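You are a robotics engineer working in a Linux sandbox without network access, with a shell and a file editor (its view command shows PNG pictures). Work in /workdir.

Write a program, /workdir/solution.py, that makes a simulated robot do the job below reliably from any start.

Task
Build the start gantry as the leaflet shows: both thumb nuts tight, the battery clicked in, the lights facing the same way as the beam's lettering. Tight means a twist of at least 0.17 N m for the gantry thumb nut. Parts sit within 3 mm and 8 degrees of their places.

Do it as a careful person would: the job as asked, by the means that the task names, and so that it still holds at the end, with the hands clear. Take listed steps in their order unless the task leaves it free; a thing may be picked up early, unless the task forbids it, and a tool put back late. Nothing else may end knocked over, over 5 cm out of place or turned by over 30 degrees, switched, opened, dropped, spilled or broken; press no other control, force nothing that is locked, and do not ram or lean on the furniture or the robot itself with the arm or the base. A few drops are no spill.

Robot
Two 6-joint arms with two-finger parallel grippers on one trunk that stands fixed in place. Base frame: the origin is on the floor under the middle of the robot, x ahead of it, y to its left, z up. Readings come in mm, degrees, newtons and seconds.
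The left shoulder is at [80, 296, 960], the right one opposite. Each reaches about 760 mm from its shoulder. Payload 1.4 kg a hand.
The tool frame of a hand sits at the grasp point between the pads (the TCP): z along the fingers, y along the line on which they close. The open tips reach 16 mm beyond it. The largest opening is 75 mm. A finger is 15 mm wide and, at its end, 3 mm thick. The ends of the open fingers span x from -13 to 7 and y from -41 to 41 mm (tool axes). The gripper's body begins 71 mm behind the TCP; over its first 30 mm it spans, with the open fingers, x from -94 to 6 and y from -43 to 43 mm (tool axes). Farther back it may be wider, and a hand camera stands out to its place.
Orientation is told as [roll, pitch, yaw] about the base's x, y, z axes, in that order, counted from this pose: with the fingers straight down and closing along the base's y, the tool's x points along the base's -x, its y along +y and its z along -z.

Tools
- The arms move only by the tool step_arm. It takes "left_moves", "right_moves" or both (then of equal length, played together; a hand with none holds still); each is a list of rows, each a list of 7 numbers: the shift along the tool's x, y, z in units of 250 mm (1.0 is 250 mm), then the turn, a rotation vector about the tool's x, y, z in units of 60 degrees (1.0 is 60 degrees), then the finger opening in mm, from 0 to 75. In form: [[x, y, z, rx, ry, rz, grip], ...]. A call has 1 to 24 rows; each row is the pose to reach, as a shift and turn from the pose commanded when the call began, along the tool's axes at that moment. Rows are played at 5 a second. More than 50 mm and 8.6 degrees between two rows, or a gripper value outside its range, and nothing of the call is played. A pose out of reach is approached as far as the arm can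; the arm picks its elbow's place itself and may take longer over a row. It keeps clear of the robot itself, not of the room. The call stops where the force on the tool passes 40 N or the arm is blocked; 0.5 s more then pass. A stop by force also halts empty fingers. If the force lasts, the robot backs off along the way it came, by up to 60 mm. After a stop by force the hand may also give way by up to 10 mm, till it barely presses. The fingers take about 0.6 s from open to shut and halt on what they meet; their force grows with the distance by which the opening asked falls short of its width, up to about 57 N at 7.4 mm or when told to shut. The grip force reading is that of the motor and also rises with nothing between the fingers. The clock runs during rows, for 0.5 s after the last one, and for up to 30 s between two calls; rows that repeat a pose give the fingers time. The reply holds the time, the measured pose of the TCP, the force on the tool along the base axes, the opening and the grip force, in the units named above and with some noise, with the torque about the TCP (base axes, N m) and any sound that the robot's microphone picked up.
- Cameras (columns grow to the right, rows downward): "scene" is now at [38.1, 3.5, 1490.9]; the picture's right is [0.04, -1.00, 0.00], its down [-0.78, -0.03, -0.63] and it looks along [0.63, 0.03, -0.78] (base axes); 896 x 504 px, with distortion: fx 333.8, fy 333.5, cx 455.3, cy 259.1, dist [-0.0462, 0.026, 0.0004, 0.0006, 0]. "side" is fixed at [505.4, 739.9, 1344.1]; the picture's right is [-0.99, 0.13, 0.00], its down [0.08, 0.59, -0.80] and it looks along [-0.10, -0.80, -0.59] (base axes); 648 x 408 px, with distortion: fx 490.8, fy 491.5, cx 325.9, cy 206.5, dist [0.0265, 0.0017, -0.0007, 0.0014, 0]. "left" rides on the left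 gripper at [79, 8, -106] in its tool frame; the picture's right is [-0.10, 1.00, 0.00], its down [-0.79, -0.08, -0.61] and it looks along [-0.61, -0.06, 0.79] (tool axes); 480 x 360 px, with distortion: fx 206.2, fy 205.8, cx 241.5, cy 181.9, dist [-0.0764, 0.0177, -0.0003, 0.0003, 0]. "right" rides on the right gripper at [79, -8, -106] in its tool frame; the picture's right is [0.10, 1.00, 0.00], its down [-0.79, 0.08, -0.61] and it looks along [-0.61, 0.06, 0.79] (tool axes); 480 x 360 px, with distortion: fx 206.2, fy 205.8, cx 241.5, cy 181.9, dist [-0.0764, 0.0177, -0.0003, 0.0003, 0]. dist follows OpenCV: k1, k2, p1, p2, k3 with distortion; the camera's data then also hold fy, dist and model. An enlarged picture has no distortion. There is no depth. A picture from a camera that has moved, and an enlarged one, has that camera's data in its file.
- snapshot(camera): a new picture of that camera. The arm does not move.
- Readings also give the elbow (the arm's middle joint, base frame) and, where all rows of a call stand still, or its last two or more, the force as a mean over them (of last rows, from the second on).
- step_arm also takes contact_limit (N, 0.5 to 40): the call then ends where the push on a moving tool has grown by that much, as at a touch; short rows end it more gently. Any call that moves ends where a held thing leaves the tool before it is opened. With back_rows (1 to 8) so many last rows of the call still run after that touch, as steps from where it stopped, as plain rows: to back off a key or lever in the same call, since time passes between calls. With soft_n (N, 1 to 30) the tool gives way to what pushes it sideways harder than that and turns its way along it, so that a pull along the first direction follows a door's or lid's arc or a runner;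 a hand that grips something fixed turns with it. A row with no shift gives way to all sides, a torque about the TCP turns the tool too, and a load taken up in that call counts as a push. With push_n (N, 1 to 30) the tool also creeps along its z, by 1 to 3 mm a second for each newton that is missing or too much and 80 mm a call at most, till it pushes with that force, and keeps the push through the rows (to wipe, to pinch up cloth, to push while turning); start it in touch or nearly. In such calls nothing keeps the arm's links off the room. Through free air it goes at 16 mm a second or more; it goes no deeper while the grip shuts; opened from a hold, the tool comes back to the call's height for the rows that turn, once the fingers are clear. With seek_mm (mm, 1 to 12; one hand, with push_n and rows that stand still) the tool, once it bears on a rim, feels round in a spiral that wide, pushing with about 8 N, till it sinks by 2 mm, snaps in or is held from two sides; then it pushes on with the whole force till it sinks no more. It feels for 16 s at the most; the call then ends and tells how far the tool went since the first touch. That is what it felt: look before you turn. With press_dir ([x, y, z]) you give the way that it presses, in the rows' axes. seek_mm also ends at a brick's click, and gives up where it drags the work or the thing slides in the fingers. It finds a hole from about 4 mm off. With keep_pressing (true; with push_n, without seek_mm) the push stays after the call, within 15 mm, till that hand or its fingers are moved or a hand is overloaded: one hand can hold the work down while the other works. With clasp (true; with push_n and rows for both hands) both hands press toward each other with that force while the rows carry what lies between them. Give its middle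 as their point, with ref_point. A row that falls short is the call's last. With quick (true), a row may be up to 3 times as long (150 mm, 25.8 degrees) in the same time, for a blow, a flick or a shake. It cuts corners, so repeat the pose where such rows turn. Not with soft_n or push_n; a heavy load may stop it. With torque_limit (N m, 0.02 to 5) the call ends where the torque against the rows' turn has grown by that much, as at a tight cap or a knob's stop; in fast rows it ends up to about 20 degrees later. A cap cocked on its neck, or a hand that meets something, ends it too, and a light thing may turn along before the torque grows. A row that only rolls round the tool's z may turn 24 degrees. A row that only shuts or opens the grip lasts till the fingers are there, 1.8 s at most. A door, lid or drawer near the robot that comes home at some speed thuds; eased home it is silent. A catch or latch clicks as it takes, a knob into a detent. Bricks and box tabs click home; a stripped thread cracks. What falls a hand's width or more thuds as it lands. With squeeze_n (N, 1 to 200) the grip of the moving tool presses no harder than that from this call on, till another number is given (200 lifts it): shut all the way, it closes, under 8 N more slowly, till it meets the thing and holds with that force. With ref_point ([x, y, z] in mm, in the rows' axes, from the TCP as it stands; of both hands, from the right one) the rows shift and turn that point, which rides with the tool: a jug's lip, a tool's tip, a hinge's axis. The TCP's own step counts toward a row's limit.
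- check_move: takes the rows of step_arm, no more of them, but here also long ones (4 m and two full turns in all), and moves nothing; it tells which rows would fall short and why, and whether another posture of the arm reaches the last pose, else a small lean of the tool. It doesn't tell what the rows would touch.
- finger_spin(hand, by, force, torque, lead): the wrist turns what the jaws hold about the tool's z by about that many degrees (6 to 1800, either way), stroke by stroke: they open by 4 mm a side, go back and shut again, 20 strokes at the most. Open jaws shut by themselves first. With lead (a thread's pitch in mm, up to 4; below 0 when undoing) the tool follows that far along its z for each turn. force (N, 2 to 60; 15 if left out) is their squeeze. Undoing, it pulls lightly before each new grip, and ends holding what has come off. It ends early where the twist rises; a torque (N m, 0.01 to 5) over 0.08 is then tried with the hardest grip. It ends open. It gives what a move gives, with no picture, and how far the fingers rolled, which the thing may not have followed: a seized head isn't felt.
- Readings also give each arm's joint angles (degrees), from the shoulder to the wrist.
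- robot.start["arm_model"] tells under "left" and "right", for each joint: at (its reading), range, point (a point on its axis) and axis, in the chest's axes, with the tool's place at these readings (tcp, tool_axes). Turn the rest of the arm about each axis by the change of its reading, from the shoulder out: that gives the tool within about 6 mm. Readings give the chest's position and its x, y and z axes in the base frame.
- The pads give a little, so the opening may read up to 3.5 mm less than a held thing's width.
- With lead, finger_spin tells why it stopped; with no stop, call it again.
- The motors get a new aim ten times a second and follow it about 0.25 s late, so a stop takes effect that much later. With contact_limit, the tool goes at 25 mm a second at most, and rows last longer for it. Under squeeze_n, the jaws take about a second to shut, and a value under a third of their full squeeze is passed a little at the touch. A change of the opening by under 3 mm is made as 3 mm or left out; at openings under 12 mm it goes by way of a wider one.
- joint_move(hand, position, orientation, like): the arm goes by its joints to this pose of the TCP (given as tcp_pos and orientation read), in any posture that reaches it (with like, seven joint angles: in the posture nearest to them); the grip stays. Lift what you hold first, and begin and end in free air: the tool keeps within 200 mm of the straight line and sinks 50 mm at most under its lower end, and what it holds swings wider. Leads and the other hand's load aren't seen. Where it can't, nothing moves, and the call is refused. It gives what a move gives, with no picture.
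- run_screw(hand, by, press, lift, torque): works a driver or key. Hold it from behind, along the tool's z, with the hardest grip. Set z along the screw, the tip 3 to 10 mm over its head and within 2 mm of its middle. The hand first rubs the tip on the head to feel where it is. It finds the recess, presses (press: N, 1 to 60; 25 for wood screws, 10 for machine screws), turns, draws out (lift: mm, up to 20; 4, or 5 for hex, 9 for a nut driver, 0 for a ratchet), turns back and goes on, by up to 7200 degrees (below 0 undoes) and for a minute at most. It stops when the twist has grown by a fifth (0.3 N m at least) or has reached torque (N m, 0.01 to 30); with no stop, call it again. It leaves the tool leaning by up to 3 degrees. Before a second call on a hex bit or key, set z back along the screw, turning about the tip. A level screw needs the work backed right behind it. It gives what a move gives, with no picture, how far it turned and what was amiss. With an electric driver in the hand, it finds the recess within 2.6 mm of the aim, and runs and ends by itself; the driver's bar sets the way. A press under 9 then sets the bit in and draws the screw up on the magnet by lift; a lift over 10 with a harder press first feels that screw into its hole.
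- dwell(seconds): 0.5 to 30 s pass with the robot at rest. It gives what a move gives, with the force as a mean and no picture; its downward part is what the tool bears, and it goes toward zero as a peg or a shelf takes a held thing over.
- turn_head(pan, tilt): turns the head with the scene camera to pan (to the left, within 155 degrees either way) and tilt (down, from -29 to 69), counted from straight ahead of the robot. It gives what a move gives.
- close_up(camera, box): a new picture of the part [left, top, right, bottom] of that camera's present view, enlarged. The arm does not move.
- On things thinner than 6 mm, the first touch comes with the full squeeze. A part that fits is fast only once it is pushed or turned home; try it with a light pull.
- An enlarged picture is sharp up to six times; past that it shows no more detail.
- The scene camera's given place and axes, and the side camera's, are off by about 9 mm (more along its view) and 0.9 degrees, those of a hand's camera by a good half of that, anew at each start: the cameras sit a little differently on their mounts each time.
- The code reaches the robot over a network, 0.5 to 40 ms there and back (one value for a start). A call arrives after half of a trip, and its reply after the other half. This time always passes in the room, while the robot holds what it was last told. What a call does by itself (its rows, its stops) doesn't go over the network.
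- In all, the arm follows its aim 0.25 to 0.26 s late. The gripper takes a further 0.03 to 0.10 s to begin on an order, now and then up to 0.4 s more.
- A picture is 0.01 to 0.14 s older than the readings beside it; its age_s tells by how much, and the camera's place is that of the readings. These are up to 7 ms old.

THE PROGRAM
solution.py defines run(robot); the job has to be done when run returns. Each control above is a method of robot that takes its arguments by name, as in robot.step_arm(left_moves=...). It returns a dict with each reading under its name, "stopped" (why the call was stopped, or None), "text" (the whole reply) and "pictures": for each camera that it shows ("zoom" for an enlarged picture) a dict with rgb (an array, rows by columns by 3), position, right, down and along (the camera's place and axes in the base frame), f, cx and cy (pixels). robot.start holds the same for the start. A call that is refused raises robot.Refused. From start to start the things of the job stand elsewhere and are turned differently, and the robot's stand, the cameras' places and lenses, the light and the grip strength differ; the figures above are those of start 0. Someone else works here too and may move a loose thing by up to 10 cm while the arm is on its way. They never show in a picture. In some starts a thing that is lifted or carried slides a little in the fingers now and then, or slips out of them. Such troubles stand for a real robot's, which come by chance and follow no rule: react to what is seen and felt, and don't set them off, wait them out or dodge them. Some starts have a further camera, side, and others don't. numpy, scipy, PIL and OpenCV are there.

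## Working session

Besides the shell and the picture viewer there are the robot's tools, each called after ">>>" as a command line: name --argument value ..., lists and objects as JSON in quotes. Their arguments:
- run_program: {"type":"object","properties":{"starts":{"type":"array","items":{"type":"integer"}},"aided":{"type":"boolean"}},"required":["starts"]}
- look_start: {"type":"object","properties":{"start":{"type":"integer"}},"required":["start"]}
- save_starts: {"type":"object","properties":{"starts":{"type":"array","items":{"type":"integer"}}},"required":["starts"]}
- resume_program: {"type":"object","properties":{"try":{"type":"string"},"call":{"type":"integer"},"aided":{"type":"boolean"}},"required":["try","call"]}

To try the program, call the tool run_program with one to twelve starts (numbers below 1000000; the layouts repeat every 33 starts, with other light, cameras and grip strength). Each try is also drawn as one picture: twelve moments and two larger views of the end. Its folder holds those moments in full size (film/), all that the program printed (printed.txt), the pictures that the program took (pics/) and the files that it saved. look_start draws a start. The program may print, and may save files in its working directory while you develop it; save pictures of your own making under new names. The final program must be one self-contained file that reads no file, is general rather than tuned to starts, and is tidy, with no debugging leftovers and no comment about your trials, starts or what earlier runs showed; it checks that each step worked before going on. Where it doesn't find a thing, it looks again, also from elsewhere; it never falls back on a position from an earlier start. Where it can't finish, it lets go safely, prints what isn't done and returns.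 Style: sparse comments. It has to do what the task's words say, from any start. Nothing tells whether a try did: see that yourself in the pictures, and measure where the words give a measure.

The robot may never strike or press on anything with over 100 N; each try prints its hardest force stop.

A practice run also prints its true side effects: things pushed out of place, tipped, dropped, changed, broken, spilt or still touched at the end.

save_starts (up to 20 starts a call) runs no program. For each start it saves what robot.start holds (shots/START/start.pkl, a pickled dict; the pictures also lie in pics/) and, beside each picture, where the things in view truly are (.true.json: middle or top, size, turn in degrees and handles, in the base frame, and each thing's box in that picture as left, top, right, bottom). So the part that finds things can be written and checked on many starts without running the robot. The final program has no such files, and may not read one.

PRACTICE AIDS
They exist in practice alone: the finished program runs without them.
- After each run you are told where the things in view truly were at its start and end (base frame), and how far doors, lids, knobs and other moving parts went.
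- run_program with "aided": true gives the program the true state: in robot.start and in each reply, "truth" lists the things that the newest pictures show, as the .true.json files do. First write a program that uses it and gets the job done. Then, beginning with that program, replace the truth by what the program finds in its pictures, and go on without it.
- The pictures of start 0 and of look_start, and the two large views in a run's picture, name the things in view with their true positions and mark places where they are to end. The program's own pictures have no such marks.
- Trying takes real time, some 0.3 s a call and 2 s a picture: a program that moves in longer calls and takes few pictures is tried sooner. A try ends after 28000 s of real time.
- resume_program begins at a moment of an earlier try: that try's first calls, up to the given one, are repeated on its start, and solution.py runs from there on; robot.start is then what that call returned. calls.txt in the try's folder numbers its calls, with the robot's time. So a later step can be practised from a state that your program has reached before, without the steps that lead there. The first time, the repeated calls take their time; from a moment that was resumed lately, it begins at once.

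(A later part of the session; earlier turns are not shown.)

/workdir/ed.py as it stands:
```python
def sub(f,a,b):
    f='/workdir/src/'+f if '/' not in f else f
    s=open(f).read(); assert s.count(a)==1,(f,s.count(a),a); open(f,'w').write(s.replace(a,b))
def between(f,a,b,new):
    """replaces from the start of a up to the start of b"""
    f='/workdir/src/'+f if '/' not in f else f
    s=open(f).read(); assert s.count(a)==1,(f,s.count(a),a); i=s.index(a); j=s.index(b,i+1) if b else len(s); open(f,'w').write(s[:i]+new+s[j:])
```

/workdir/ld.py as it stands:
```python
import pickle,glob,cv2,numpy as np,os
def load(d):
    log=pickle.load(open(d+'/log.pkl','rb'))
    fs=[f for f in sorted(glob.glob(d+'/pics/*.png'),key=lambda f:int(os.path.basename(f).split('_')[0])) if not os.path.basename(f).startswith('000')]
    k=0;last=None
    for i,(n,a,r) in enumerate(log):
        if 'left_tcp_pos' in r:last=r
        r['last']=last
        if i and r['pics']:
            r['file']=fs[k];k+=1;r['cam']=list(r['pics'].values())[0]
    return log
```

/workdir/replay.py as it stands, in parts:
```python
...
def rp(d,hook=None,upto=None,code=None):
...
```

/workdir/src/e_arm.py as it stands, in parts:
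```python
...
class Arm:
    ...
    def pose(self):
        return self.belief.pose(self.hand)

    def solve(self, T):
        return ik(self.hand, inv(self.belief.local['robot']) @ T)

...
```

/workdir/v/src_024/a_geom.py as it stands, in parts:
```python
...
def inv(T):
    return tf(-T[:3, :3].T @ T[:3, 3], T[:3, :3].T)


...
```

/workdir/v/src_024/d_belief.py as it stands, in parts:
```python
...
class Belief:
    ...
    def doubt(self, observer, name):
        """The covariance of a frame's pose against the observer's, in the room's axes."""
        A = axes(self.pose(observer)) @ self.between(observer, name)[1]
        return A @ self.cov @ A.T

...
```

```bash
cd /workdir && cat src/c_vision.py; cat exp/devtools.py exp/e11.py exp/e14.py; cat t25.py all25.sh lg.sh br.sh
```

```text
# ---------------------------------------------------------------- pictures

def soft(x):
    return 1 / (1 + np.exp(-np.clip(x, -20, 20)))


class View:
    """An undistorted picture with its camera; `pose` has the picture's right, down and along as its axes."""

    def __init__(self, picture, pose, wood):
        self.pose, self.f = pose, picture['f']
        self.middle = np.array([picture['cx'], picture['cy']])
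        image = cv2.GaussianBlur(picture['rgb'].astype(np.float32) + 5, (0, 0), 0.7)
        self.size = np.array(image.shape[1::-1])
        some = image[::4, ::4].reshape(-1, 3)
        u, v = np.log(some[:, 0] / some[:, 1]), np.log(some[:, 2] / some[:, 1])
        woody = (u > 0.07) & (u < 0.4) & (v < -0.3) & (v > -0.62) & (some[:, 1] > 90)
        self.wood = np.median(some[woody], axis=0) if woody.mean() > 0.2 else np.asarray(wood)
        self.image = image * (np.array([200, 162, 106]) / self.wood).astype(np.float32)
        self.tone = np.sqrt(self.image)
        self.maps = {}

    def colour(self, kind):
        """How much each pixel looks like that colour, from 0 to 1."""
        if kind not in self.maps:
            r, g, b = cv2.split(self.image)
            u, v, light = np.log(r / g), np.log(b / g), np.maximum(r, g)
            plain = soft((0.36 - (u - v)) / 0.04) * soft((0.3 - np.hypot(u, v + 0.08)) / 0.04)
            self.maps[kind] = {
                ANY: lambda: np.full_like(r, 0.5),
                RED: lambda: soft((u - 0.4) / 0.04) * soft((v + 0.58 * u) / 0.05),
                ORANGE: lambda: soft((u - 0.42) / 0.03) * soft((-0.58 * u - v) / 0.05) * soft((v + 1.1 + u) / 0.1),
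                YELLOW: lambda: soft((0.5 - u) / 0.04) * soft((u + 0.08) / 0.03) * soft((-0.5 - 1.2 * abs(u) - v) / 0.06),
                GREEN: lambda: soft((-0.18 - u) / 0.04) * soft((-0.24 - v) / 0.04),
                TEAL: lambda: soft((-0.4 - u) / 0.07) * soft((v + 0.28) / 0.05) * soft((0.12 - v) / 0.05),
                BLUE: lambda: soft((v - 0.16) / 0.04) * soft((v - u - 0.25) / 0.05),
                GREY: lambda: plain * soft((light - 62) / 8),
                WHITE: lambda: soft((0.46 - (u - v)) / 0.04) * soft((u + 0.2) / 0.04) * soft((light - 105) / 12),
                DARK: lambda: soft((62 - light) / 7 + plain * 8) * soft((0.65 - np.hypot(u, v)) / 0.08),
                SHADE: lambda: soft((0.62 * cv2.blur(light, (41, 41)) - light) / 8),
                CHEQUER: lambda: 2 * np.minimum(*(self.blurred(soft(x / 10) * soft((60 - r + b) / 6), 6)
                                                  for x in (b - 150, 90 - light))),
                WOOD: lambda: soft((u - v - 0.42) / 0.04) * soft((0.42 - u) / 0.03) * soft((u - 0.05) / 0.03)
                * soft((v + 0.88) / 0.05) * soft((light - 60) / 8),
            }[kind]().astype(np.float32)
        return self.maps[kind]

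    def blurred(self, image, mm):
        """Blurs by so many millimetres on the table."""
        side = int(1.6 * mm * self.f / (self.pose[2, 3] - TABLE)) | 1
        for _ in range(3):
            image = cv2.blur(image, (side, side))
        return image

    def project(self, points):
        c = (np.atleast_2d(points) - self.pose[:3, 3]) @ self.pose[:3, :3]
        depth = np.maximum(c[:, 2], 1.0)
        return c[:, :2] / depth[:, None] * self.f + self.middle, depth

    def holds(self, uv, margin=2):
        u, v = uv[..., 0], uv[..., 1]
        return (u > margin) & (v > margin) & (u < self.size[0] - 1 - margin) & (v < self.size[1] - 1 - margin)

    def ray(self, uv):
        return unit(lifted((np.atleast_2d(uv) - self.middle) / self.f, 1) @ self.pose[:3, :3].T)

    def on_plane(self, uv, z):
        d = self.ray(uv)
        return self.pose[:3, 3] + d * ((z - self.pose[2, 3]) / d[:, 2:])

    def hidden(self, points, blockers):
        out = np.zeros(len(points), bool)
        for shape, T in blockers:
            back = inv(T)
            out |= shape.hides(apply(back, points), apply(back, self.pose[:3, 3]))
        return out


def sample(image, uv):
    return cv2.remap(image, uv.astype(np.float32), None, cv2.INTER_LINEAR, borderMode=cv2.BORDER_REPLICATE)


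def model_edges(view, shape, T, blockers):
    """The model's edge samples in sight, with their places, the ways across them and how they are seen."""
    E, eye = shape.edges, apply(inv(T), view.pose[:3, 3])
    sight = unit(eye - E[:, :3])
    f1, f2 = (sight * E[:, 6:9]).sum(1), (sight * E[:, 9:12]).sum(1)
    painted = (E[:, 6:9] * E[:, 9:12]).sum(1) > 0.999
    outline = f1 * f2 < 0
    keep = outline | ((np.minimum(f1, f2) > 0.12) & (E[:, 16] > 0))
    E, sight, border = E[keep], sight[keep], (outline | painted)[keep]
    index = np.nonzero(keep)[0]  #D
    across = np.cross(E[:, 3:6], sight)
    slant = np.linalg.norm(across, axis=1)
    across = unit(across) * np.sign((across * E[:, 12:15]).sum(1))[:, None]
    P = E[:, :3] + E[:, 15:16] * np.where(border[:, None], across, unit(E[:, 12:15]))
    W = apply(T, P)
    keep = view.holds(view.project(W)[0], 3) & (slant > 0.2)
    keep[keep] = ~shape.hides(P[keep] + 0.3 * sight[keep], eye)
    keep[keep] = ~view.hidden(W[keep], blockers)
    global INDEX; INDEX = index[keep]  #D
    return (a[keep] for a in (E, P, across, border, slant))


def probes(view, shape, T, blockers=(), every=1):
    """Pixel, area and colour of the skin samples in sight; with an area below 0, of those round the outline."""
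    S, eye = shape.skin[::every], apply(inv(T), view.pose[:3, 3])
    facing = (unit(eye - S[:, :3]) * S[:, 3:6]).sum(1)
    keep = (facing > 0.05) & (S[:, 7] != ANY)
    keep[keep] = ~shape.hides(S[keep, :3], eye)
    E, P, across, border, slant = (a[::2] for a in model_edges(view, shape, T, ()))
    P = P + 0.9 * shape.grain * across
    outside = border & (E[:, 17] != ANY)
    P = 2 * P - eye
    outside[outside] = ~shape.hides(P[outside], eye)
    W = apply(T, np.vstack([S[keep, :3], P[outside]]))
    area = np.r_[(S[:, 6] * facing)[keep] * every, -3 * shape.grain * (E[:, 18] * slant)[outside]]
    seen = ~view.hidden(W, blockers)
    return view.project(W[seen])[0], area[seen], np.r_[S[keep, 7], E[outside, 17]][seen].astype(int)


def match(view, shape, T, shifts=np.zeros((1, 2)), blockers=(), every=1, surround=True):
    """For each shift in pixels: the area that has its expected colour, less the area that has not."""
    uv, area, kind = probes(view, shape, T, blockers, every)
    area = area if surround else area.clip(0)
    score = np.zeros(len(shifts))
    for k in np.unique(kind):
        at, own = uv[kind == k][None] + shifts[:, None], area[kind == k]
        score += ((2 * sample(view.colour(k), at) - (own > 0)) * view.holds(at)) @ own
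    return score, np.maximum(area, 0) @ view.holds(uv) + 1e-6


def seen_edges(view, shape, T, blockers, span):
    """The model's edge samples in sight, each with the picture's edges found within `span` mm across it."""
    E, P, across, border, slant = model_edges(view, shape, T, blockers)
    if len(E) < 6:
        return None
    W, across = apply(T, P), across @ T[:3, :3].T
    uv, depth = view.project(W)
    along = view.project(W + 0.1 * E[:, 3:6] @ T[:3, :3].T)[0] - uv
    normal = unit(np.c_[along[:, 1], -along[:, 0]])
    normal *= np.sign(((view.project(W + 0.1 * across)[0] - uv) * normal).sum(1))[:, None]
    scale = view.f / depth
    half = int(max(4, span * np.median(scale) + 3))
    steps = np.arange(-half, half + 1.0)
    at = uv[:, None] + steps[None, :, None] * normal[:, None]
    along = unit(along)[:, None]
    tone = sum(sample(view.tone, at + k * along) for k in (-1.2, 0, 1.2)) / 3
    slope = np.linalg.norm(tone[:, 2:] - tone[:, :-2], axis=2) * view.holds(at[:, 1:-1], 1)
    before, here, after = slope[:, :-2], slope[:, 1:-1], slope[:, 2:]
    strength = np.where((here > before) & (here >= after), here ** 2 / (here ** 2 + 0.9 ** 2), 0)
    offset = steps[2:-2] + 0.5 * (before - after) / np.minimum(before - 2 * here + after, -1e-6) * (strength > 0)
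    kind = E[:, 17].astype(int)
    for k in np.unique(kind[kind != ANY]):
        rows = kind == k
        like = sample(view.colour(k), at[rows])
        inner, outer = like[:, :-4], like[:, 4:]
        strength[rows] *= (0.1 + 0.9 * inner) * np.where(border[rows, None], 1 - 0.7 * outer, 0.2 + 0.8 * outer)
    best = np.argsort(-strength, axis=1)[:, :6]
    global LAST; LAST = INDEX, (P - E[:, :3]) / np.maximum(E[:, 15:16], 1e-9)  #D
    return dict(P=P, uv=uv, normal=normal, scale=scale, length=E[:, 18] * slant, line=E[:, 19].astype(int),
                weight=np.minimum(E[:, 18] * slant * scale / 6, 1),
                offset=np.take_along_axis(offset, best, 1), strength=np.take_along_axis(strength, best, 1))


def edge_terms(view, e, T, width):
    """Residuals in mm, their derivatives by a nudge of T, their weights, and how well each sample is backed."""
    W = apply(T, e['P'])
    uv, depth = view.project(W)
    miss = e['offset'] - ((uv - e['uv']) * e['normal']).sum(1)[:, None]
    sigma = np.maximum(width * e['scale'], 0.7)[:, None]
    share = e['strength'] * np.exp(-0.5 * (miss / sigma) ** 2)
    total = share.sum(1)
    residual = (share * miss).sum(1) / (total + 1e-9) / e['scale']
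    slope = np.c_[e['normal'], -((uv - view.middle) * e['normal']).sum(1) / view.f] @ view.pose[:3, :3].T
    J = np.c_[slope, np.cross(W - T[:3, 3], slope)]
    backing = total / (total + 0.1)
    noise = 0.25 ** 2 + (0.8 / e['scale']) ** 2 + 0.3 * width ** 2
    return residual, J, e['weight'] * backing / noise, backing


def normal_equations(found, T, width):
    """The information and the pull on T, and how well each sample is backed.

    All edges may seem a little too far out or in, and each line a little on its own; that much says nothing."""
    M, backings = np.zeros((8, 8)), []
    for view, e in found:
        residual, J, weight, backing = edge_terms(view, e, T, width)
        A = np.c_[J, np.hypot(0.35 / e['scale'], 0.08), residual]
        own = np.hypot(0.15 / e['scale'], 0.06)
        sums = np.array([np.bincount(e['line'], weight * own * column) for column in (*A.T, own)])
        M += (A.T * weight) @ A - sums[:8] / (1 + sums[8]) @ sums[:8].T
        backings.append(backing)
    M -= np.outer(M[6], M[6]) / (1 + M[6, 6])
    return M[:6, :6], M[:6, 7], np.concatenate(backings)


Fit = collections.namedtuple('Fit', 'score pose information backed length coloured')


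def fit(views, shape, T, prior, blockers=(), width=1.6, expected=None):
    """Moves T till the shape's edges lie on the pictures', starting `width` mm wide; `prior` is an information."""
    expected = T if expected is None else expected
    for width in np.geomspace(width, shape.rough, max(2, round(math.log2(2 * width / shape.rough)))):
        found = [(v, seen_edges(v, shape, T, blockers, 2.5 * width)) for v in views]
        found = [(v, e) for v, e in found if e is not None]
        if not found:
            return Fit(-1e3, T, np.zeros((6, 6)), 0.0, 0.0, 0.0)
        for _ in range(5):
            H, pull, backing = normal_equations(found, T, width)
            T = nudged(T, np.linalg.solve(H + prior, pull + prior @ gap(expected, T)))
    length = np.concatenate([e['length'] for _, e in found])
    (colour,), area = match(views[0], shape, T, blockers=blockers)
    off = gap(T, expected)
    return Fit(length @ (backing - 0.5) + colour / 12 - off @ prior @ off, T, H, np.average(backing, weights=length),
               length.sum(), max(colour / (area + 10), -1))


def slide(view, shape, T, span, blockers=(), level=False):
    """Shifts T across the view, or over the table, to where its colours match best."""
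    for reach, n in ((span, 8), (span / 6, 3)):
        centre = apply(T, shape.centre)
        a, b = (EX, EY) if level else view.pose[:3, :2].T
        grid = np.array([i * a + j * b for i in range(-n, n + 1) for j in range(-n, n + 1)]) * reach / n
        score, _ = match(view, shape, T, view.project(centre + grid)[0] - view.project(centre)[0], blockers)
        T = tf(grid[np.argmax(score - 0.2 * np.linalg.norm(grid, axis=1))]) @ T
    return T


def track(views, shape, T, cov, spread, blockers, start=None):
    """The best fit of a shape that is expected at T, with that covariance and `spread` mm of doubt in its outline."""
    cov = 3 * cov + variance(0.3, 0.15)
    prior, random = np.linalg.inv(cov), np.random.default_rng(0)
    best = max((fit(views, shape, T if start is None else start, prior, blockers, width, T)
                for width in (0.5, np.clip(1.5 * spread, 1.1, 2.4))), key=lambda f: f.score)
    if best.length < 25:
        return best
    for k in range(int(np.clip(2 * spread, 1, 24))):
        if best.backed > (0.8 if spread > 6 else 0.7) and (k or spread < 1.6):
            break
        guess = nudged(best.pose if k % 2 else T, 0.5 * random.multivariate_normal(np.zeros(6), cov) * (k > 0))
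        guess = slide(views[0], shape, guess, 4 + 3 * spread, blockers)
        best = max(best, fit(views, shape, guess, prior, blockers, 2.4, T), key=lambda f: f.score)
    off = gap(best.pose, T)
    if off @ prior @ off > 5:
        freer = fit(views, shape, best.pose, prior / 12, blockers, 1.6, T)
        best = freer if freer.backed > best.backed + 0.025 else best
    return best


def resting(shape, R, xy):
    """The pose of a shape that lies on the table, turned by R, with its middle over xy."""
    low = (shape.corners @ R.T)[:, 2].min()
    return tf(np.r_[np.asarray(xy)[:2] - (R @ shape.centre)[:2], TABLE - low], R)


def guesses(view, shape, rests, heart, point, span, blockers, keep):
    """The resting poses whose colours match best, with the shape's `heart` about in line with a point."""
    found = []
    every = max(1, len(shape.skin) // 600) | 1
    grid = np.array([(i, j, 0) for i in range(-6, 7) for j in range(-6, 7)]) * span / 6
    for R, period in rests:
        centre = view.on_plane(view.project(point)[0], apply(resting(shape, R, (0, 0)), heart)[2])[0]
        shifts = view.project(centre + grid)[0] - view.project(centre)[0]
        for yaw in np.linspace(0, period * RAD, math.ceil(period / min(20, 600 / shape.reach)), endpoint=False):
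            T = tf(centre, rz(yaw) @ R) @ tf(-heart)
            score, _ = match(view, shape, T, shifts, blockers, every)
            found.append((score.max(), tf(grid[score.argmax()]) @ T))
    found.sort(key=lambda f: -f[0])
    best = []
    for _, T in found:
        if len(best) < keep and all(np.linalg.norm(gap(T, B)[3:]) > 25 * RAD for B in best):
            best.append(T)
    return best


import pickle, time, sys, traceback
class Log:
    before = 0
    def __init__(s, robot):
        s.r = robot; s.log = []; s.start = robot.start; s.Refused = robot.Refused; s.t = 0; s.n = 0; s.add('start', {}, robot.start)
    def add(s, n, k, r):
        d = {a: b for a, b in r.items() if a != 'pictures'}
        d['pics'] = {c: {a: b for a, b in p.items() if a != 'rgb'} for c, p in r.get('pictures', {}).items()}
        s.t = r.get('t', s.t); s.log.append((n, k, d))
    def save(s): pickle.dump(s.log, open('log.pkl', 'wb'))
    def __getattr__(s, n):
        def f(**k):
            try: r = getattr(s.r, n)(**k)
            except s.Refused as e:
                s.add(n, k, {'refused': str(e)}); open('log.txt', 'a').write(f'REFUSED {n} {e}\n'); raise
            s.add(n, k, r)
            odd = [l for l in r.get('text', '').splitlines() if n != 'close_up' and not l.startswith(('t:', 'left', 'right', 'chest', 'head', 'stops so', 'taken', 'stopped ', 'stopped in'))]
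            if odd or r.get('stopped'): open('log.txt', 'a').write(f'{s.t:5.0f} [{len(s.log)}] SAYS {(r.get("stopped") or "")[:90]} {odd}\n'[:300].rstrip() + '\n')
            return r
        return f
np.set_printoptions(precision=2, suppress=True, linewidth=200)
SC = np.array([1, 1, 1, RAD, RAD, RAD])
def _trace(self, views, name, best, blockers, tried=()):
    view = views[0]; im = np.clip(view.image[..., ::-1], 0, 255).astype(np.uint8).copy()
    shape = table_shape() if name == 'table' else self.shape(name)
    e = seen_edges(view, shape, best.pose, blockers, .5)
    if e is not None:
        for (u, v), k in zip(e['uv'], edge_terms(view, e, best.pose, .2)[3]): cv2.circle(im, (int(u*16), int(v*16)), 10, (0,255,0) if k > .5 else (255,0,255), -1, cv2.LINE_AA, 4)
    n = len(self.robot.log); off = gap(best.pose, self.belief.pose(name)) / SC if name in self.known + list(SIDE) else np.zeros(6)
    text = f'{n} t{self.robot.t:.0f} {view.camera[:5]} {name} b{best.backed:.2f} c{best.coloured:.2f} L{best.length:.0f}'
    cv2.putText(im, text, (2, 13), 0, .45, (0,0,255), 1); cv2.putText(im, str(off.round(1)), (2, 28), 0, .45, (0,0,255), 1)
    self.k = getattr(self, 'k', 0) + 1
    cv2.imwrite(f'f{self.k:03d}_{name.replace(" ", "")}.jpg', im, [cv2.IMWRITE_JPEG_QUALITY, 85])
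    open('log.txt', 'a').write(f'      f{self.k:03d} {text} {off.round(1)}{" id" if tried else ""}\n')
def _note(self, text):
    open('log.txt', 'a').write(f'{self.robot.t:5.0f} [{len(self.robot.log)}] {text}\n')
if 'Eyes' in globals(): Eyes.trace = _trace
if 'Hands' in globals(): Hands.note = _note
def checkpoint(j, tag):
    n = len(j.robot.log) - 1 + getattr(j.robot, 'before', 0)
    s = dict(belief=j.belief.__dict__, eyes={k: getattr(j.eyes, k) for k in ('known', 'phantoms', 'wood')},
             lenses={c: {k: (v.shape if k == 'rgb' else v) for k, v in p.items()} for c, p in j.eyes.lenses.items()},
             arms={h: {k: ({a: b for a, b in v.items() if a != 'pictures'} if k == 'reply' else v) for k, v in a.__dict__.items() if k not in ('robot', 'belief')} for h, a in j.arms.items()},
             job={k: v for k, v in j.__dict__.items() if k in ('fitted', 'site', 'done')}, n=n)
    pickle.dump(s, open(f'ck{n:04d}_{tag.replace(" ", "")}.pkl', 'wb'))
def resumed(robot, path):
    s = pickle.load(open(path, 'rb')); r = Log(robot); r.before = s['n']
    pics = {c.split()[0]: dict(p, rgb=np.zeros(p['rgb'], np.uint8)) for c, p in s['lenses'].items()}
    r.start = dict(s['arms']['left']['reply'], **{k: v for k, v in s['arms']['right']['reply'].items() if k.startswith('right')}, pictures=pics)
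    j = Builder(r); j.belief.__dict__.update(s['belief']); j.eyes.__dict__.update(s['eyes']); j.__dict__.update(s['job'])
    for h, a in j.arms.items(): a.__dict__.update(s['arms'][h])
    return r, j
if 'Builder' in globals():
    _persist = Builder.persist
    def _kept(self, step, *args):
        checkpoint(self, step.__name__ + ''.join(args)); return _persist(self, step, *args)
    Builder.persist = _kept
def run(robot):
    r = Log(robot); j = Builder(r); t0 = time.process_time()
    try: j.build()
    except Trouble as e: print('GAVE UP', e)
    except Exception: print(traceback.format_exc()[-600:])
    r.save(); print('cpu', round(time.process_time() - t0))
CK, FIRST = '/workdir/runs/017_start7/ck0644_stepbattery.pkl', 'battery'
def run(robot):
    r, j = resumed(robot, CK)
    try:
        names = list(j.seats)
        for name in names[names.index(FIRST):]: j.persist(j.step, name)
        for hand in SIDE: j.park(hand)
    except Trouble as e: print('GAVE UP', e)
    except Exception: print(traceback.format_exc()[-900:])
    r.save()
"""offline kinematic run of the whole job: t25.py START[:mod].. ; mod = seed for random tumbling/moving of parts"""
from dev import *
import traceback,io,contextlib
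OUT=[]
Hands.note=lambda s,t:OUT.append(t) if t.startswith(('==','TROUBLE','leaving','site','FAKE')) else None
Eyes.trace=lambda *a:None
def fake_play(orders,**o):
    for arm,(c,_) in orders.items():
        arm.belief.read[arm.hand]=np.array(c[-1]);arm.width=max(arm.grip,getattr(arm,'hw',0));arm.aim=fk(arm.hand,np.array(c[-1]));arm.robot.t+=.2*len(c)+.5
import dev;dev.play=fake_play
class V:
    def __init__(s,c): s.camera=c
Eyes.picture=lambda s,c,*a:V(c);Eyes.measure=lambda *a,**k:True
Hands.review=lambda *a:None;Hands.recognise=lambda *a:True
Arm.settle=lambda s,T,*a,**k:(s.line(T),True)[1]
Arm.sink=lambda *a:0;Arm.wiggle=lambda *a:0
def _press(s,*a): s.heard='snap'*(getattr(s,'top',0))
Arm.press=_press
def shut(s,hand,name,width,squeeze=0):
    a=s.arms[hand];a.hw=width;a.fingers(0);a.reply={hand+'_contact_force':0};a.top=name in s.fitted
Hands.shut=shut
_f=Arm.fingers
def fingers(s,w,**k):
    if w>0: s.hw=0
    _f(s,w)
Arm.fingers=fingers
def enter(s,hand,name,S,c): s.arms[hand].line(s.tool(name,S,0));return True
Builder.enter=enter;Builder.run_home=lambda *a:True
def screw(s,name):
    hand=max(SIDE,key=lambda h:len(s.stroke(h,name)[0]));tools,path=s.stroke(hand,name);s.note(f'== screw {hand} {7.8*len(path):.0f}')
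    if len(path)<6: raise Trouble('no stroke')
    s.park(OTHER[hand]);s.approach(hand,name,inv(s.pose(name))@tools[2],NUT_WIDTH+OPENING);s.let_go(hand)
    s.fitted[name]=tf(np.r_[s.fitted[name][:2,3],NUT_SEAT]);s.confirm(name,[hand+' camera'])
Builder.screw=screw
_sh,_shs=Hands.shove,Hands.shoves
def shove(s,name,k=()):
    opts=_shs(s,name);srch=s.search
    def search(w):
        t=[t for t in OUT if t.startswith('== shove')][-1];e=[o[3] for o in opts if f'by {o[1]}' in t][0]
        s.belief.put(name,None,e,np.eye(6)*1e-6);s.eyes.known.append(name);srch(w)
    s.search=search
    try: return _sh(s,name,k)
    finally: del s.search
Hands.shove=shove
_sb=Builder.set_base_down
def sb(s,holds): _sb(s,holds)
Arm.strain=lambda *a,**k:np.zeros(6)
_cmd=Arm.commands
Arm.commands=lambda s,p,f=0:_cmd(s,p)
START=pickle.load(open('shots/0/start.pkl','rb'))
class R: start=START;Refused=KeyError;t=0
def layout(s):
    f=f'v/layout{s}.pkl'
    if not os.path.exists(f):
        c=pickle.load(open(sorted(glob.glob(f'runs/*_start{s}/ck*make_room*'))[-1],'rb'));b=Belief();b.__dict__.update(c['belief'])
        pickle.dump(({n:b.pose(n) for n in c['eyes']['known']},b.pose('table')),open(f,'wb'))
    return pickle.load(open(f,'rb'))
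BASE=Builder(R())
def fresh(s,mod=None):
    j=copy.copy(BASE);j.robot=R();j.belief=Belief();j.arms={h:Arm(j.robot,j.belief,h) for h in SIDE};j.eyes=Eyes(j.robot,j.belief,j.arms,j.things)
    j.seats,j.fitted,j.done,j.site=all_seats(),{},[],None
    for h in SIDE: j.belief.errors[h]*=0;j.belief.read[h]=PARKED[h].copy()
    j.belief.put(SCENE,'robot',tf((40,0,1490)),np.eye(6)*1e-6)
    th,table=layout(s);j.belief.put('table',None,table,np.eye(6)*1e-6)
    for n,T in th.items(): j.belief.put(n,None,T,np.eye(6)*1e-6);j.eyes.known.append(n)
    if mod is not None:
        rng=np.random.default_rng(mod*100+s)
        for n in j.seats:
            if n not in th or rng.random()<.35:
                t=j.things[n]
                for _ in range(200):
                    Rr=t.rests[rng.integers(len(t.rests))][0] if n.endswith(('light','flag')) else t.rests[0][0]
                    p=(j.pose(n)[:2,3] if n in th else np.array([450,0]))+rng.uniform(-70,70,2)
                    T=resting(t.shape,rz(rng.uniform(0,7) if n!='beam' else heading(j.pose(n))+rng.normal()*.2)@Rr,p)
                    if j.elbow_room(n,T[None],j.layout(n))[0]>12: break
                j.belief.put(n,None,T,np.eye(6)*1e-6);n in j.eyes.known or j.eyes.known.append(n)
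    return j
def short(t):
    import re
    t=re.sub(r'(\d)\.\d+',r'\1',t.replace('== ','').replace(' light','').replace('stop None','').replace('cost ','').replace('left','L').replace('right','R').replace('tilt ','t').replace('blocking ','b').replace('False','0').replace('True','1'));return re.sub(r'\.? +',' ',t).strip()
if __name__=='__main__':
  verbose='-v' in sys.argv
  for a in [a for a in sys.argv[1:] if a!='-v']:
    s,*m=map(int,a.split(':'));j=fresh(s,*m);OUT.clear();t0=time.time();res='ok'
    _p=Builder.persist
    try:
        j.persist(j.make_room)
        for n in j.seats: j.persist(j.step,n)
        for h in SIDE: j.park(h)
    except Trouble as e: res='FAIL '+str(e)
    except Exception: res='CRASH '+traceback.format_exc()[-700:]
    tr=list(dict.fromkeys(t for t in OUT if t.startswith(('TROUBLE','leaving'))))
    print(a,res,f'picks {sum(t.startswith("==") and "screw" not in t and "click" not in t for t in OUT)} cpu {time.time()-t0:.0f}',[short(t) for t in (dict.fromkeys(OUT) if verbose else tr)],flush=True)
#!/bin/bash
# all25.sh [suffix]: offline run of all layouts
export OMP_NUM_THREADS=1 OPENBLAS_NUM_THREADS=1
timeout 570 python3 t25.py $(for s in $(seq 0 2 32); do echo $s$1; done) > v/a.txt 2>&1 &
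timeout 570 python3 t25.py $(for s in $(seq 1 2 32); do echo $s$1; done) > v/b.txt 2>&1; wait
cat v/a.txt v/b.txt | sort -n | sed -E 's/no way was found to bring the/noway/g; s/ to its place//g; s/TROUBLE/T/g' > v/c.txt
grep ' ok .*\[\]' v/c.txt | awk '{printf "%s(%s,%ss) ",$1,$4,$6}'; echo; grep -v ' ok .*\[\]' v/c.txt | cut -c1-260
#!/bin/bash
# lg.sh RUN START [a]: notes of a run (a = with vision lines)
f=runs/$1_start$2/log.txt; [ -f $f ] || { echo "no $f"; exit; }
if [ -z "$3" ]; then grep -v '^      f' $f; else cat $f; fi | sed -E 's/ +/ /g; s/\[ /[/g; s/([0-9]\.[0-9])[0-9]+/\1/g' | cut -c1-150
#!/bin/bash
# br.sh RUN: brief of each start: troubles, sounds, stops, last line
for d in runs/$1_start*; do s=${d##*start}; echo "## $s: $(./lg.sh $1 $s | grep -E 'TROUBLE|SAYS|REFUSED|afresh|shove|gone' | sed -E 's/^ ?([0-9]+) \[[0-9]+\]/\1/; s/TROUBLE the/T/; s/does not lie as expected/unexp/' | cut -c1-${2:-70} | head -${3:-14} | tr '\n' '|')"; done
```

```bash
cd /workdir && nproc; cat replay.py dev.py ed.py | head -70; ./lg.sh 024 12 a | head -50 | cut -c1-110; grep -h f361 runs/024_start12/log.txt
```

```text
2
"""Replays a run's logged replies against its own solution.py (or the current one): rp(dir, hook)"""
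import pickle,glob,os,sys,cv2,numpy as np,tempfile
from ld import load
class End(BaseException): pass
class Replay:
    class Refused(Exception): pass
    def __init__(s,d,upto=None):
        s.d=os.path.abspath(d);s.l=load(s.d);s.i=0;s.upto=upto or len(s.l)-1
        s.start=dict(s.l[0][2]);s.start['pictures']={c:dict(p,rgb=cv2.imread(f'{s.d}/pics/000_{c}.png')[...,::-1].copy()) for c,p in s.start['pics'].items()}
    def __getattr__(s,n):
        def f(**k):
            s.i+=1
            if s.i>s.upto or s.l[s.i][0]!=n: raise End(f'{s.i} {n}')
            r=dict(s.l[s.i][2]);r.pop('last',0)
            if 'refused' in r: raise s.Refused(r['refused'])
            r['pictures']={c:dict(p,file=r['file'],rgb=cv2.imread(r['file'])[...,::-1].copy()) for c,p in r['pics'].items()}
            return r
        return f
def rp(d,hook=None,upto=None,code=None):
    r=Replay(d,upto);g={'__name__':'x'};src=open(code or d+'/solution.py').read();exec(compile(src,'solution.py','exec'),g)
    g['Log'].save=lambda s:None
    for c in ('Hands',):
        init=g[c].__init__
        def keep(s,*a,init=init): g['J']=s;init(s,*a)
        g[c].__init__=keep
    if hook: hook(g)
    here=os.getcwd();os.makedirs('/workdir/v/rp',exist_ok=True);os.chdir('/workdir/v/rp');[os.remove(f) for f in glob.glob('*')]
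    try: g['run'](r)
    except End as e: print('replay ended at',e)
    finally: os.chdir(here)
    return g
import pickle,glob,os,sys,json,time
DIM={}
def D(n,v): return DIM.setdefault(n,v)
for f in sorted(glob.glob('/workdir/src/*.py')): exec(compile(open(f).read(),f,'exec'))
from ld import load
from mont import mont
np.set_printoptions(precision=2,suppress=True,linewidth=200)
def campose(c):
    U,_,V=np.linalg.svd(np.array([c['right'],c['down'],c['along']]).T);return tf(c['position'],U@V)
def mkview(r,pose=None):
    c=dict(r['cam']);c['rgb']=cv2.imread(r['file'])[...,::-1].copy()
    if 'dist' in c:
        K=np.array([[c['f'],0,c['cx']],[0,c['fy'],c['cy']],[0,0,1]]);K2=K.copy();K2[1,1]=c['f'];c['rgb']=cv2.undistort(c['rgb'],K,np.array(c['dist'],float),None,K2)
    return View(c,campose(c) if pose is None else pose,(195,158,104))
def draw(view,items,up=1,blockers=(),crop=None):
    im=np.clip(view.image[...,::-1],0,255).astype(np.uint8).copy()
    if up!=1: im=cv2.resize(im,None,fx=up,fy=up,interpolation=cv2.INTER_CUBIC)
    al=[]
    for shape,T in items:
        e=seen_edges(view,shape,T,blockers,.5)
        if e is None: continue
        b=edge_terms(view,e,T,.2)[3]
        for (u,v),k in zip((e['uv']+.5)*up-.5,b): cv2.circle(im,(int(u*16),int(v*16)),14,(0,255,0) if k>.5 else (255,0,255),-1,cv2.LINE_AA,4)
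        al.append(e['uv']*up)
    if crop and al:
        al=np.vstack(al);c=(al.min(0)+al.max(0))/2;x=int(np.clip(c[0]-crop[0]/2,0,max(0,im.shape[1]-crop[0])));y=int(np.clip(c[1]-crop[1]/2,0,max(0,im.shape[0]-crop[1])));im=im[y:y+crop[1],x:x+crop[0]]
    return im
def shapes():
    return {'gantry base':base_shape(),'gantry beam':beam_shape(),'truss tower':tower_shape(),'gantry thumb nut':nut_shape(),'block battery':battery_shape(),'red start light':light_shape(RED),'yellow start light':light_shape(YELLOW),'green start light':light_shape(GREEN),'chequered flag':flag_shape()}
def nearest_truth(r,th,name):
    v=campose(r['cam']);c=r['cam'];best=None
    for t in th:
        if t['name']==name:
            d=(t['centre']-v[:3,3])@v[:3,:3];e=np.hypot(d[0]/d[2]*c['f']+c['cx']-(448 if c['position'][2]>1400 else 240),d[1]/d[2]*c['f']+c['cy']-(252 if c['position'][2]>1400 else 180))
            if best is None or e<best[0]: best=(e,t)
    return best[1]
SC=np.array([1,1,1,RAD,RAD,RAD])
def spread(a,b): return np.linalg.inv(variance(a,b))
def dimfit(obs,keys,iters=4,widths=(1.2,.8,.5,.3,.2,.2),prior=1.0):
 f001 6 t6 scene table b0.6 c0.5 L1928 [0. 0. 0. 0. 0. 0.]
 f002 7 t6 scene leaflet b0.8 c0.8 L571 [0. 0. 0. 0. 0. 0.] id
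 f003 9 t6 scene base b0.8 c0.8 L2612 [0. 0. 0. 0. 0. 0.] id
 f004 10 t6 scene beam b0.7 c0.7 L1215 [0. 0. 0. 0. 0. 0.] id
 f005 11 t6 scene rack b0.8 c0.9 L882 [0. 0. 0. 0. 0. 0.] id
 f006 12 t6 scene battery b0.6 c0.0 L114 [0. 0. 0. 0. 0. 0.] id
 f007 13 t6 scene battery b0.8 c0.4 L235 [0. 0. 0. 0. 0. 0.] id
 f008 14 t6 scene flag b0.8 c0.8 L425 [0. 0. 0. 0. 0. 0.] id
 f009 15 t6 scene red light b0.8 c0.6 L126 [0. 0. 0. 0. 0. 0.] id
 f010 16 t6 scene yellow light b0.6 c0.7 L250 [0. 0. 0. 0. 0. 0.] id
 f011 17 t6 scene yellow light b0.6 c0.7 L250 [0. 0. 0. 0. 0. 0.] id
 f012 18 t6 scene yellow light b0.5 c-0.7 L220 [0. 0. 0. 0. 0. 0.] id
 f013 19 t6 scene yellow light b0.1 c-0.9 L144 [0. 0. 0. 0. 0. 0.] id
 f014 20 t6 scene green light b0.7 c0.6 L220 [0. 0. 0. 0. 0. 0.] id
 f015 21 t6 scene tower 1 b0.5 c0.5 L231 [0. 0. 0. 0. 0. 0.] id
 f016 22 t6 scene tower 1 b0.7 c0.8 L245 [0. 0. 0. 0. 0. 0.] id
 f017 23 t6 scene tower 2 b0.5 c0.7 L243 [0. 0. 0. 0. 0. 0.] id
 f018 24 t6 scene tower 2 b0.7 c0.7 L247 [0. 0. 0. 0. 0. 0.] id
 f019 25 t6 scene nut 1 b0.8 c0.9 L156 [0. 0. 0. 0. 0. 0.] id
 f020 26 t6 scene nut 2 b0.8 c0.9 L155 [0. 0. 0. 0. 0. 0.] id
 f021 28 t18 left left b0.8 c0.6 L198 [-3.3 -2.9 8.4 -0.5 -0.1 0.4]
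 f022 29 t18 left base b0.7 c0.5 L2422 [-13.9 11.7 -35.1 2.9 7. -1.2]
 f023 33 t31 left left b0.7 c0.6 L209 [-0.1 0.1 0.2 -0.1 -0. 0. ]
 f024 34 t31 left base b0.8 c0.7 L2284 [5.4 2.4 6.5 -0.2 -0.4 0.7]
 f025 36 t35 left left b0.7 c0.7 L211 [-0.1 -0.1 0.2 -0. 0. 0.1]
 f026 37 t35 left base b0.8 c0.7 L2286 [-0.2 -2.7 4.1 -0. 1. -0.2]
 f027 41 t45 right right b0.8 c0.4 L195 [-4.7 3.4 1. -0.2 0.4 0.1]
 f028 42 t45 right base b0.8 c0.5 L2452 [-26.4 11.5 0.9 1.9 0.9 -1.1]
 f029 45 t52 right right b0.7 c0.4 L198 [-0. -0. 0. 0.2 -0.1 0. ]
 f030 46 t52 right base b0.8 c0.7 L2237 [1.3 8.9 3.5 0.4 -0.4 -0.6]
 f031 48 t56 right right b0.8 c0.6 L199 [-0. -0. 0.1 0. 0.1 0.1]
 f032 49 t56 right base b0.8 c0.6 L1751 [-1.4 -0.5 -1. -0.1 -0.1 0.1]
 f033 51 t61 scene base b0.8 c0.8 L2613 [-0.7 -0.4 -0.4 -0. -0.2 0. ]
 61 [51] TROUBLE the cameras do not agree on the base
 f034 56 t64 scene table b0.5 c0.5 L1928 [0. 0. 0. 0. 0. 0.]
 f035 57 t64 scene leaflet b0.8 c0.8 L571 [0. 0. 0. 0. 0. 0.] id
 f036 59 t64 scene base b0.8 c0.8 L2612 [0. 0. 0. 0. 0. 0.] id
 f037 60 t64 scene beam b0.7 c0.7 L1215 [0. 0. 0. 0. 0. 0.] id
 f038 61 t64 scene rack b0.8 c0.8 L882 [0. 0. 0. 0. 0. 0.] id
 f039 62 t64 scene battery b0.6 c0.1 L114 [0. 0. 0. 0. 0. 0.] id
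 f040 63 t64 scene battery b0.8 c0.4 L235 [0. 0. 0. 0. 0. 0.] id
 f041 64 t64 scene flag b0.8 c0.8 L425 [0. 0. 0. 0. 0. 0.] id
 f042 65 t64 scene red light b0.8 c0.6 L126 [0. 0. 0. 0. 0. 0.] id
 f043 66 t64 scene yellow light b0.6 c0.7 L250 [0. 0. 0. 0. 0. 0.] id
 f044 67 t64 scene yellow light b0.6 c0.7 L250 [0. 0. 0. 0. 0. 0.] id
 f045 68 t64 scene yellow light b0.5 c-0.7 L221 [0. 0. 0. 0. 0. 0.] id
 f046 69 t64 scene yellow light b0.1 c-0.9 L144 [0. 0. 0. 0. 0. 0.] id
 f047 70 t64 scene green light b0.7 c0.6 L220 [0. 0. 0. 0. 0. 0.] id
 f048 71 t64 scene tower 1 b0.5 c0.5 L231 [0. 0. 0. 0. 0. 0.] id
 f049 72 t64 scene tower 1 b0.7 c0.8 L245 [0. 0. 0. 0. 0. 0.] id
      f361 723 t899 right nut 2 b0.60 c0.19 L134 [-5.4  4.8 -1.1  0.6 -2.7 18.6]
```

```bash
cd /workdir && ls -t v | grep -i leaf | head; ls runs/001_start0/pics 2>/dev/null | head -20; ls runs/024_start1 | grep -v -E '^(f[0-9]|ck)'
```

```text
000_left.json
000_left.png
000_right.json
000_right.png
000_scene.json
000_scene.png
000_side.json
000_side.png
001_zoom.json
001_zoom.png
002_zoom.json
002_zoom.png
003_zoom.json
003_zoom.png
004_zoom.json
004_zoom.png
005_zoom.json
005_zoom.png
006_zoom.json
006_zoom.png
calls.txt
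film
film.png
log.pkl
log.txt
pics
printed.txt
solution.py
```

```bash
cd /workdir && python3 - <<'E'
import cv2,glob,numpy as np
fs=sorted(glob.glob('runs/001_start0/pics/00[1-6]_zoom.png'))
ims=[cv2.resize(cv2.imread(f),(448,252)) for f in fs]
cv2.imwrite('v/m.png',np.vstack([np.hstack(ims[:3]),np.hstack(ims[3:6])]))
E
grep -l snap runs/02*/log.txt runs/01[7-9]*/log.txt
```

```text
runs/020_start7/log.txt
runs/022_start7/log.txt
runs/024_start1/log.txt
runs/024_start2/log.txt
runs/024_start6/log.txt
```

View /workdir/v/m.png

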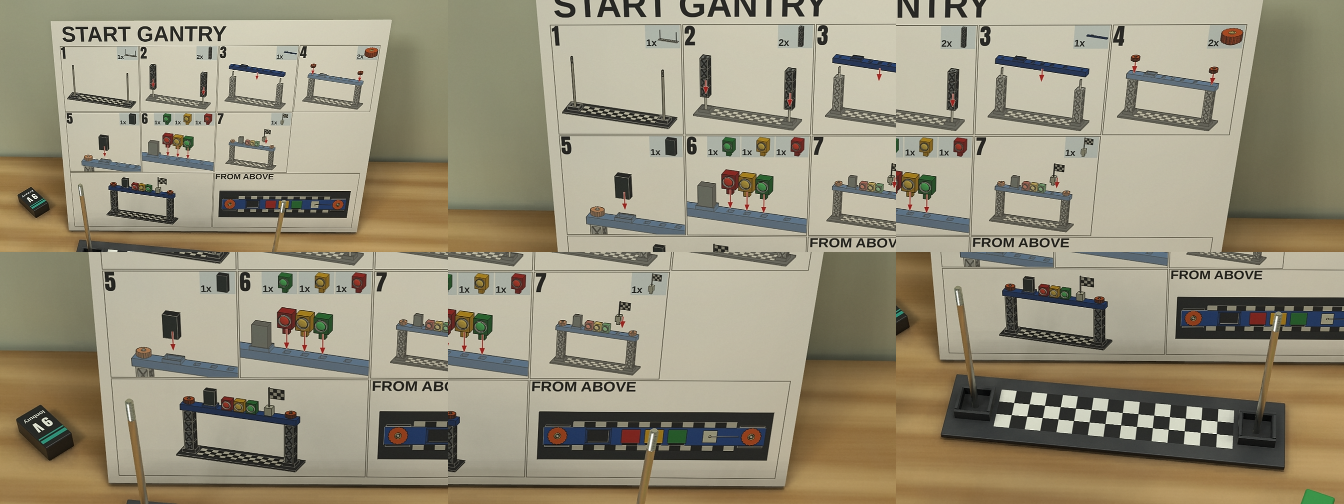

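```bash
cd /workdir && python3 - <<'E'
import pickle,glob,numpy as np
for d in ('022_start7','024_start1','024_start2','024_start6'):
    fs=sorted(glob.glob(f'runs/{d}/ck*light*'))
    if fs:
        s=pickle.load(open(fs[-1],'rb'));print(d,s['job']['fitted']['battery'][:2,:2].round(1).tolist())
E
cat > t37.py <<'E'
import sys,numpy as np
from replay import rp
def hook(g):
    E=g['Eyes'];acc=E.accept;E.trace=lambda *a:None
    def accept(s,camera,name,seen):
        noise=np.linalg.inv(seen.information+np.linalg.inv(g['variance'](1e3,1e3)))+g['variance'](.1,.06)
        if name=='base' and name in s.known:
            off=g['gap'](seen.pose,s.belief.pose(name));print(f'{camera[0]}{off@np.linalg.solve(s.belief.doubt(camera,name)+noise,off):.0f}',end=' ')
        acc(s,camera,name,seen)
    E.accept=accept
rp(sys.argv[1],hook,int(sys.argv[2]))
E
for s in 12:170 1:56 2:56 3:56 6:56 11:56; do echo -n "$s: "; python3 t37.py runs/024_start${s%:*} ${s#*:} 2>&1 | tail -1; done
```

```text
022_start7 [[1.0, 0.0], [0.0, 1.0]]
024_start1 [[-1.0, -0.0], [0.0, -1.0]]
024_start2 [[-1.0, -0.0], [0.0, -1.0]]
024_start6 [[1.0, 0.0], [0.0, 1.0]]
12:170: l20 l12 l23 r19 r22 r4 s32 l19 l12 l21 r17 r28 r26 r61 r17 r38 r10 r12 r77 l19 l8 l27 l25 l9 l6 replay ended at 171 close_up
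1:56: l2 l7 l4 r12 r10 r8 s4 replay ended at 57 step_arm
2:56: l22 l11 l6 r7 r4 r15 s11 replay ended at 57 step_arm
3:56: l9 l9 l2 r2 r9 r6 s5 replay ended at 57 step_arm
6:56: l8 l13 l7 r5 r4 r17 s4 replay ended at 57 close_up
11:56: l1 l14 l8 r1 r11 r7 s2 replay ended at 57 close_up
```

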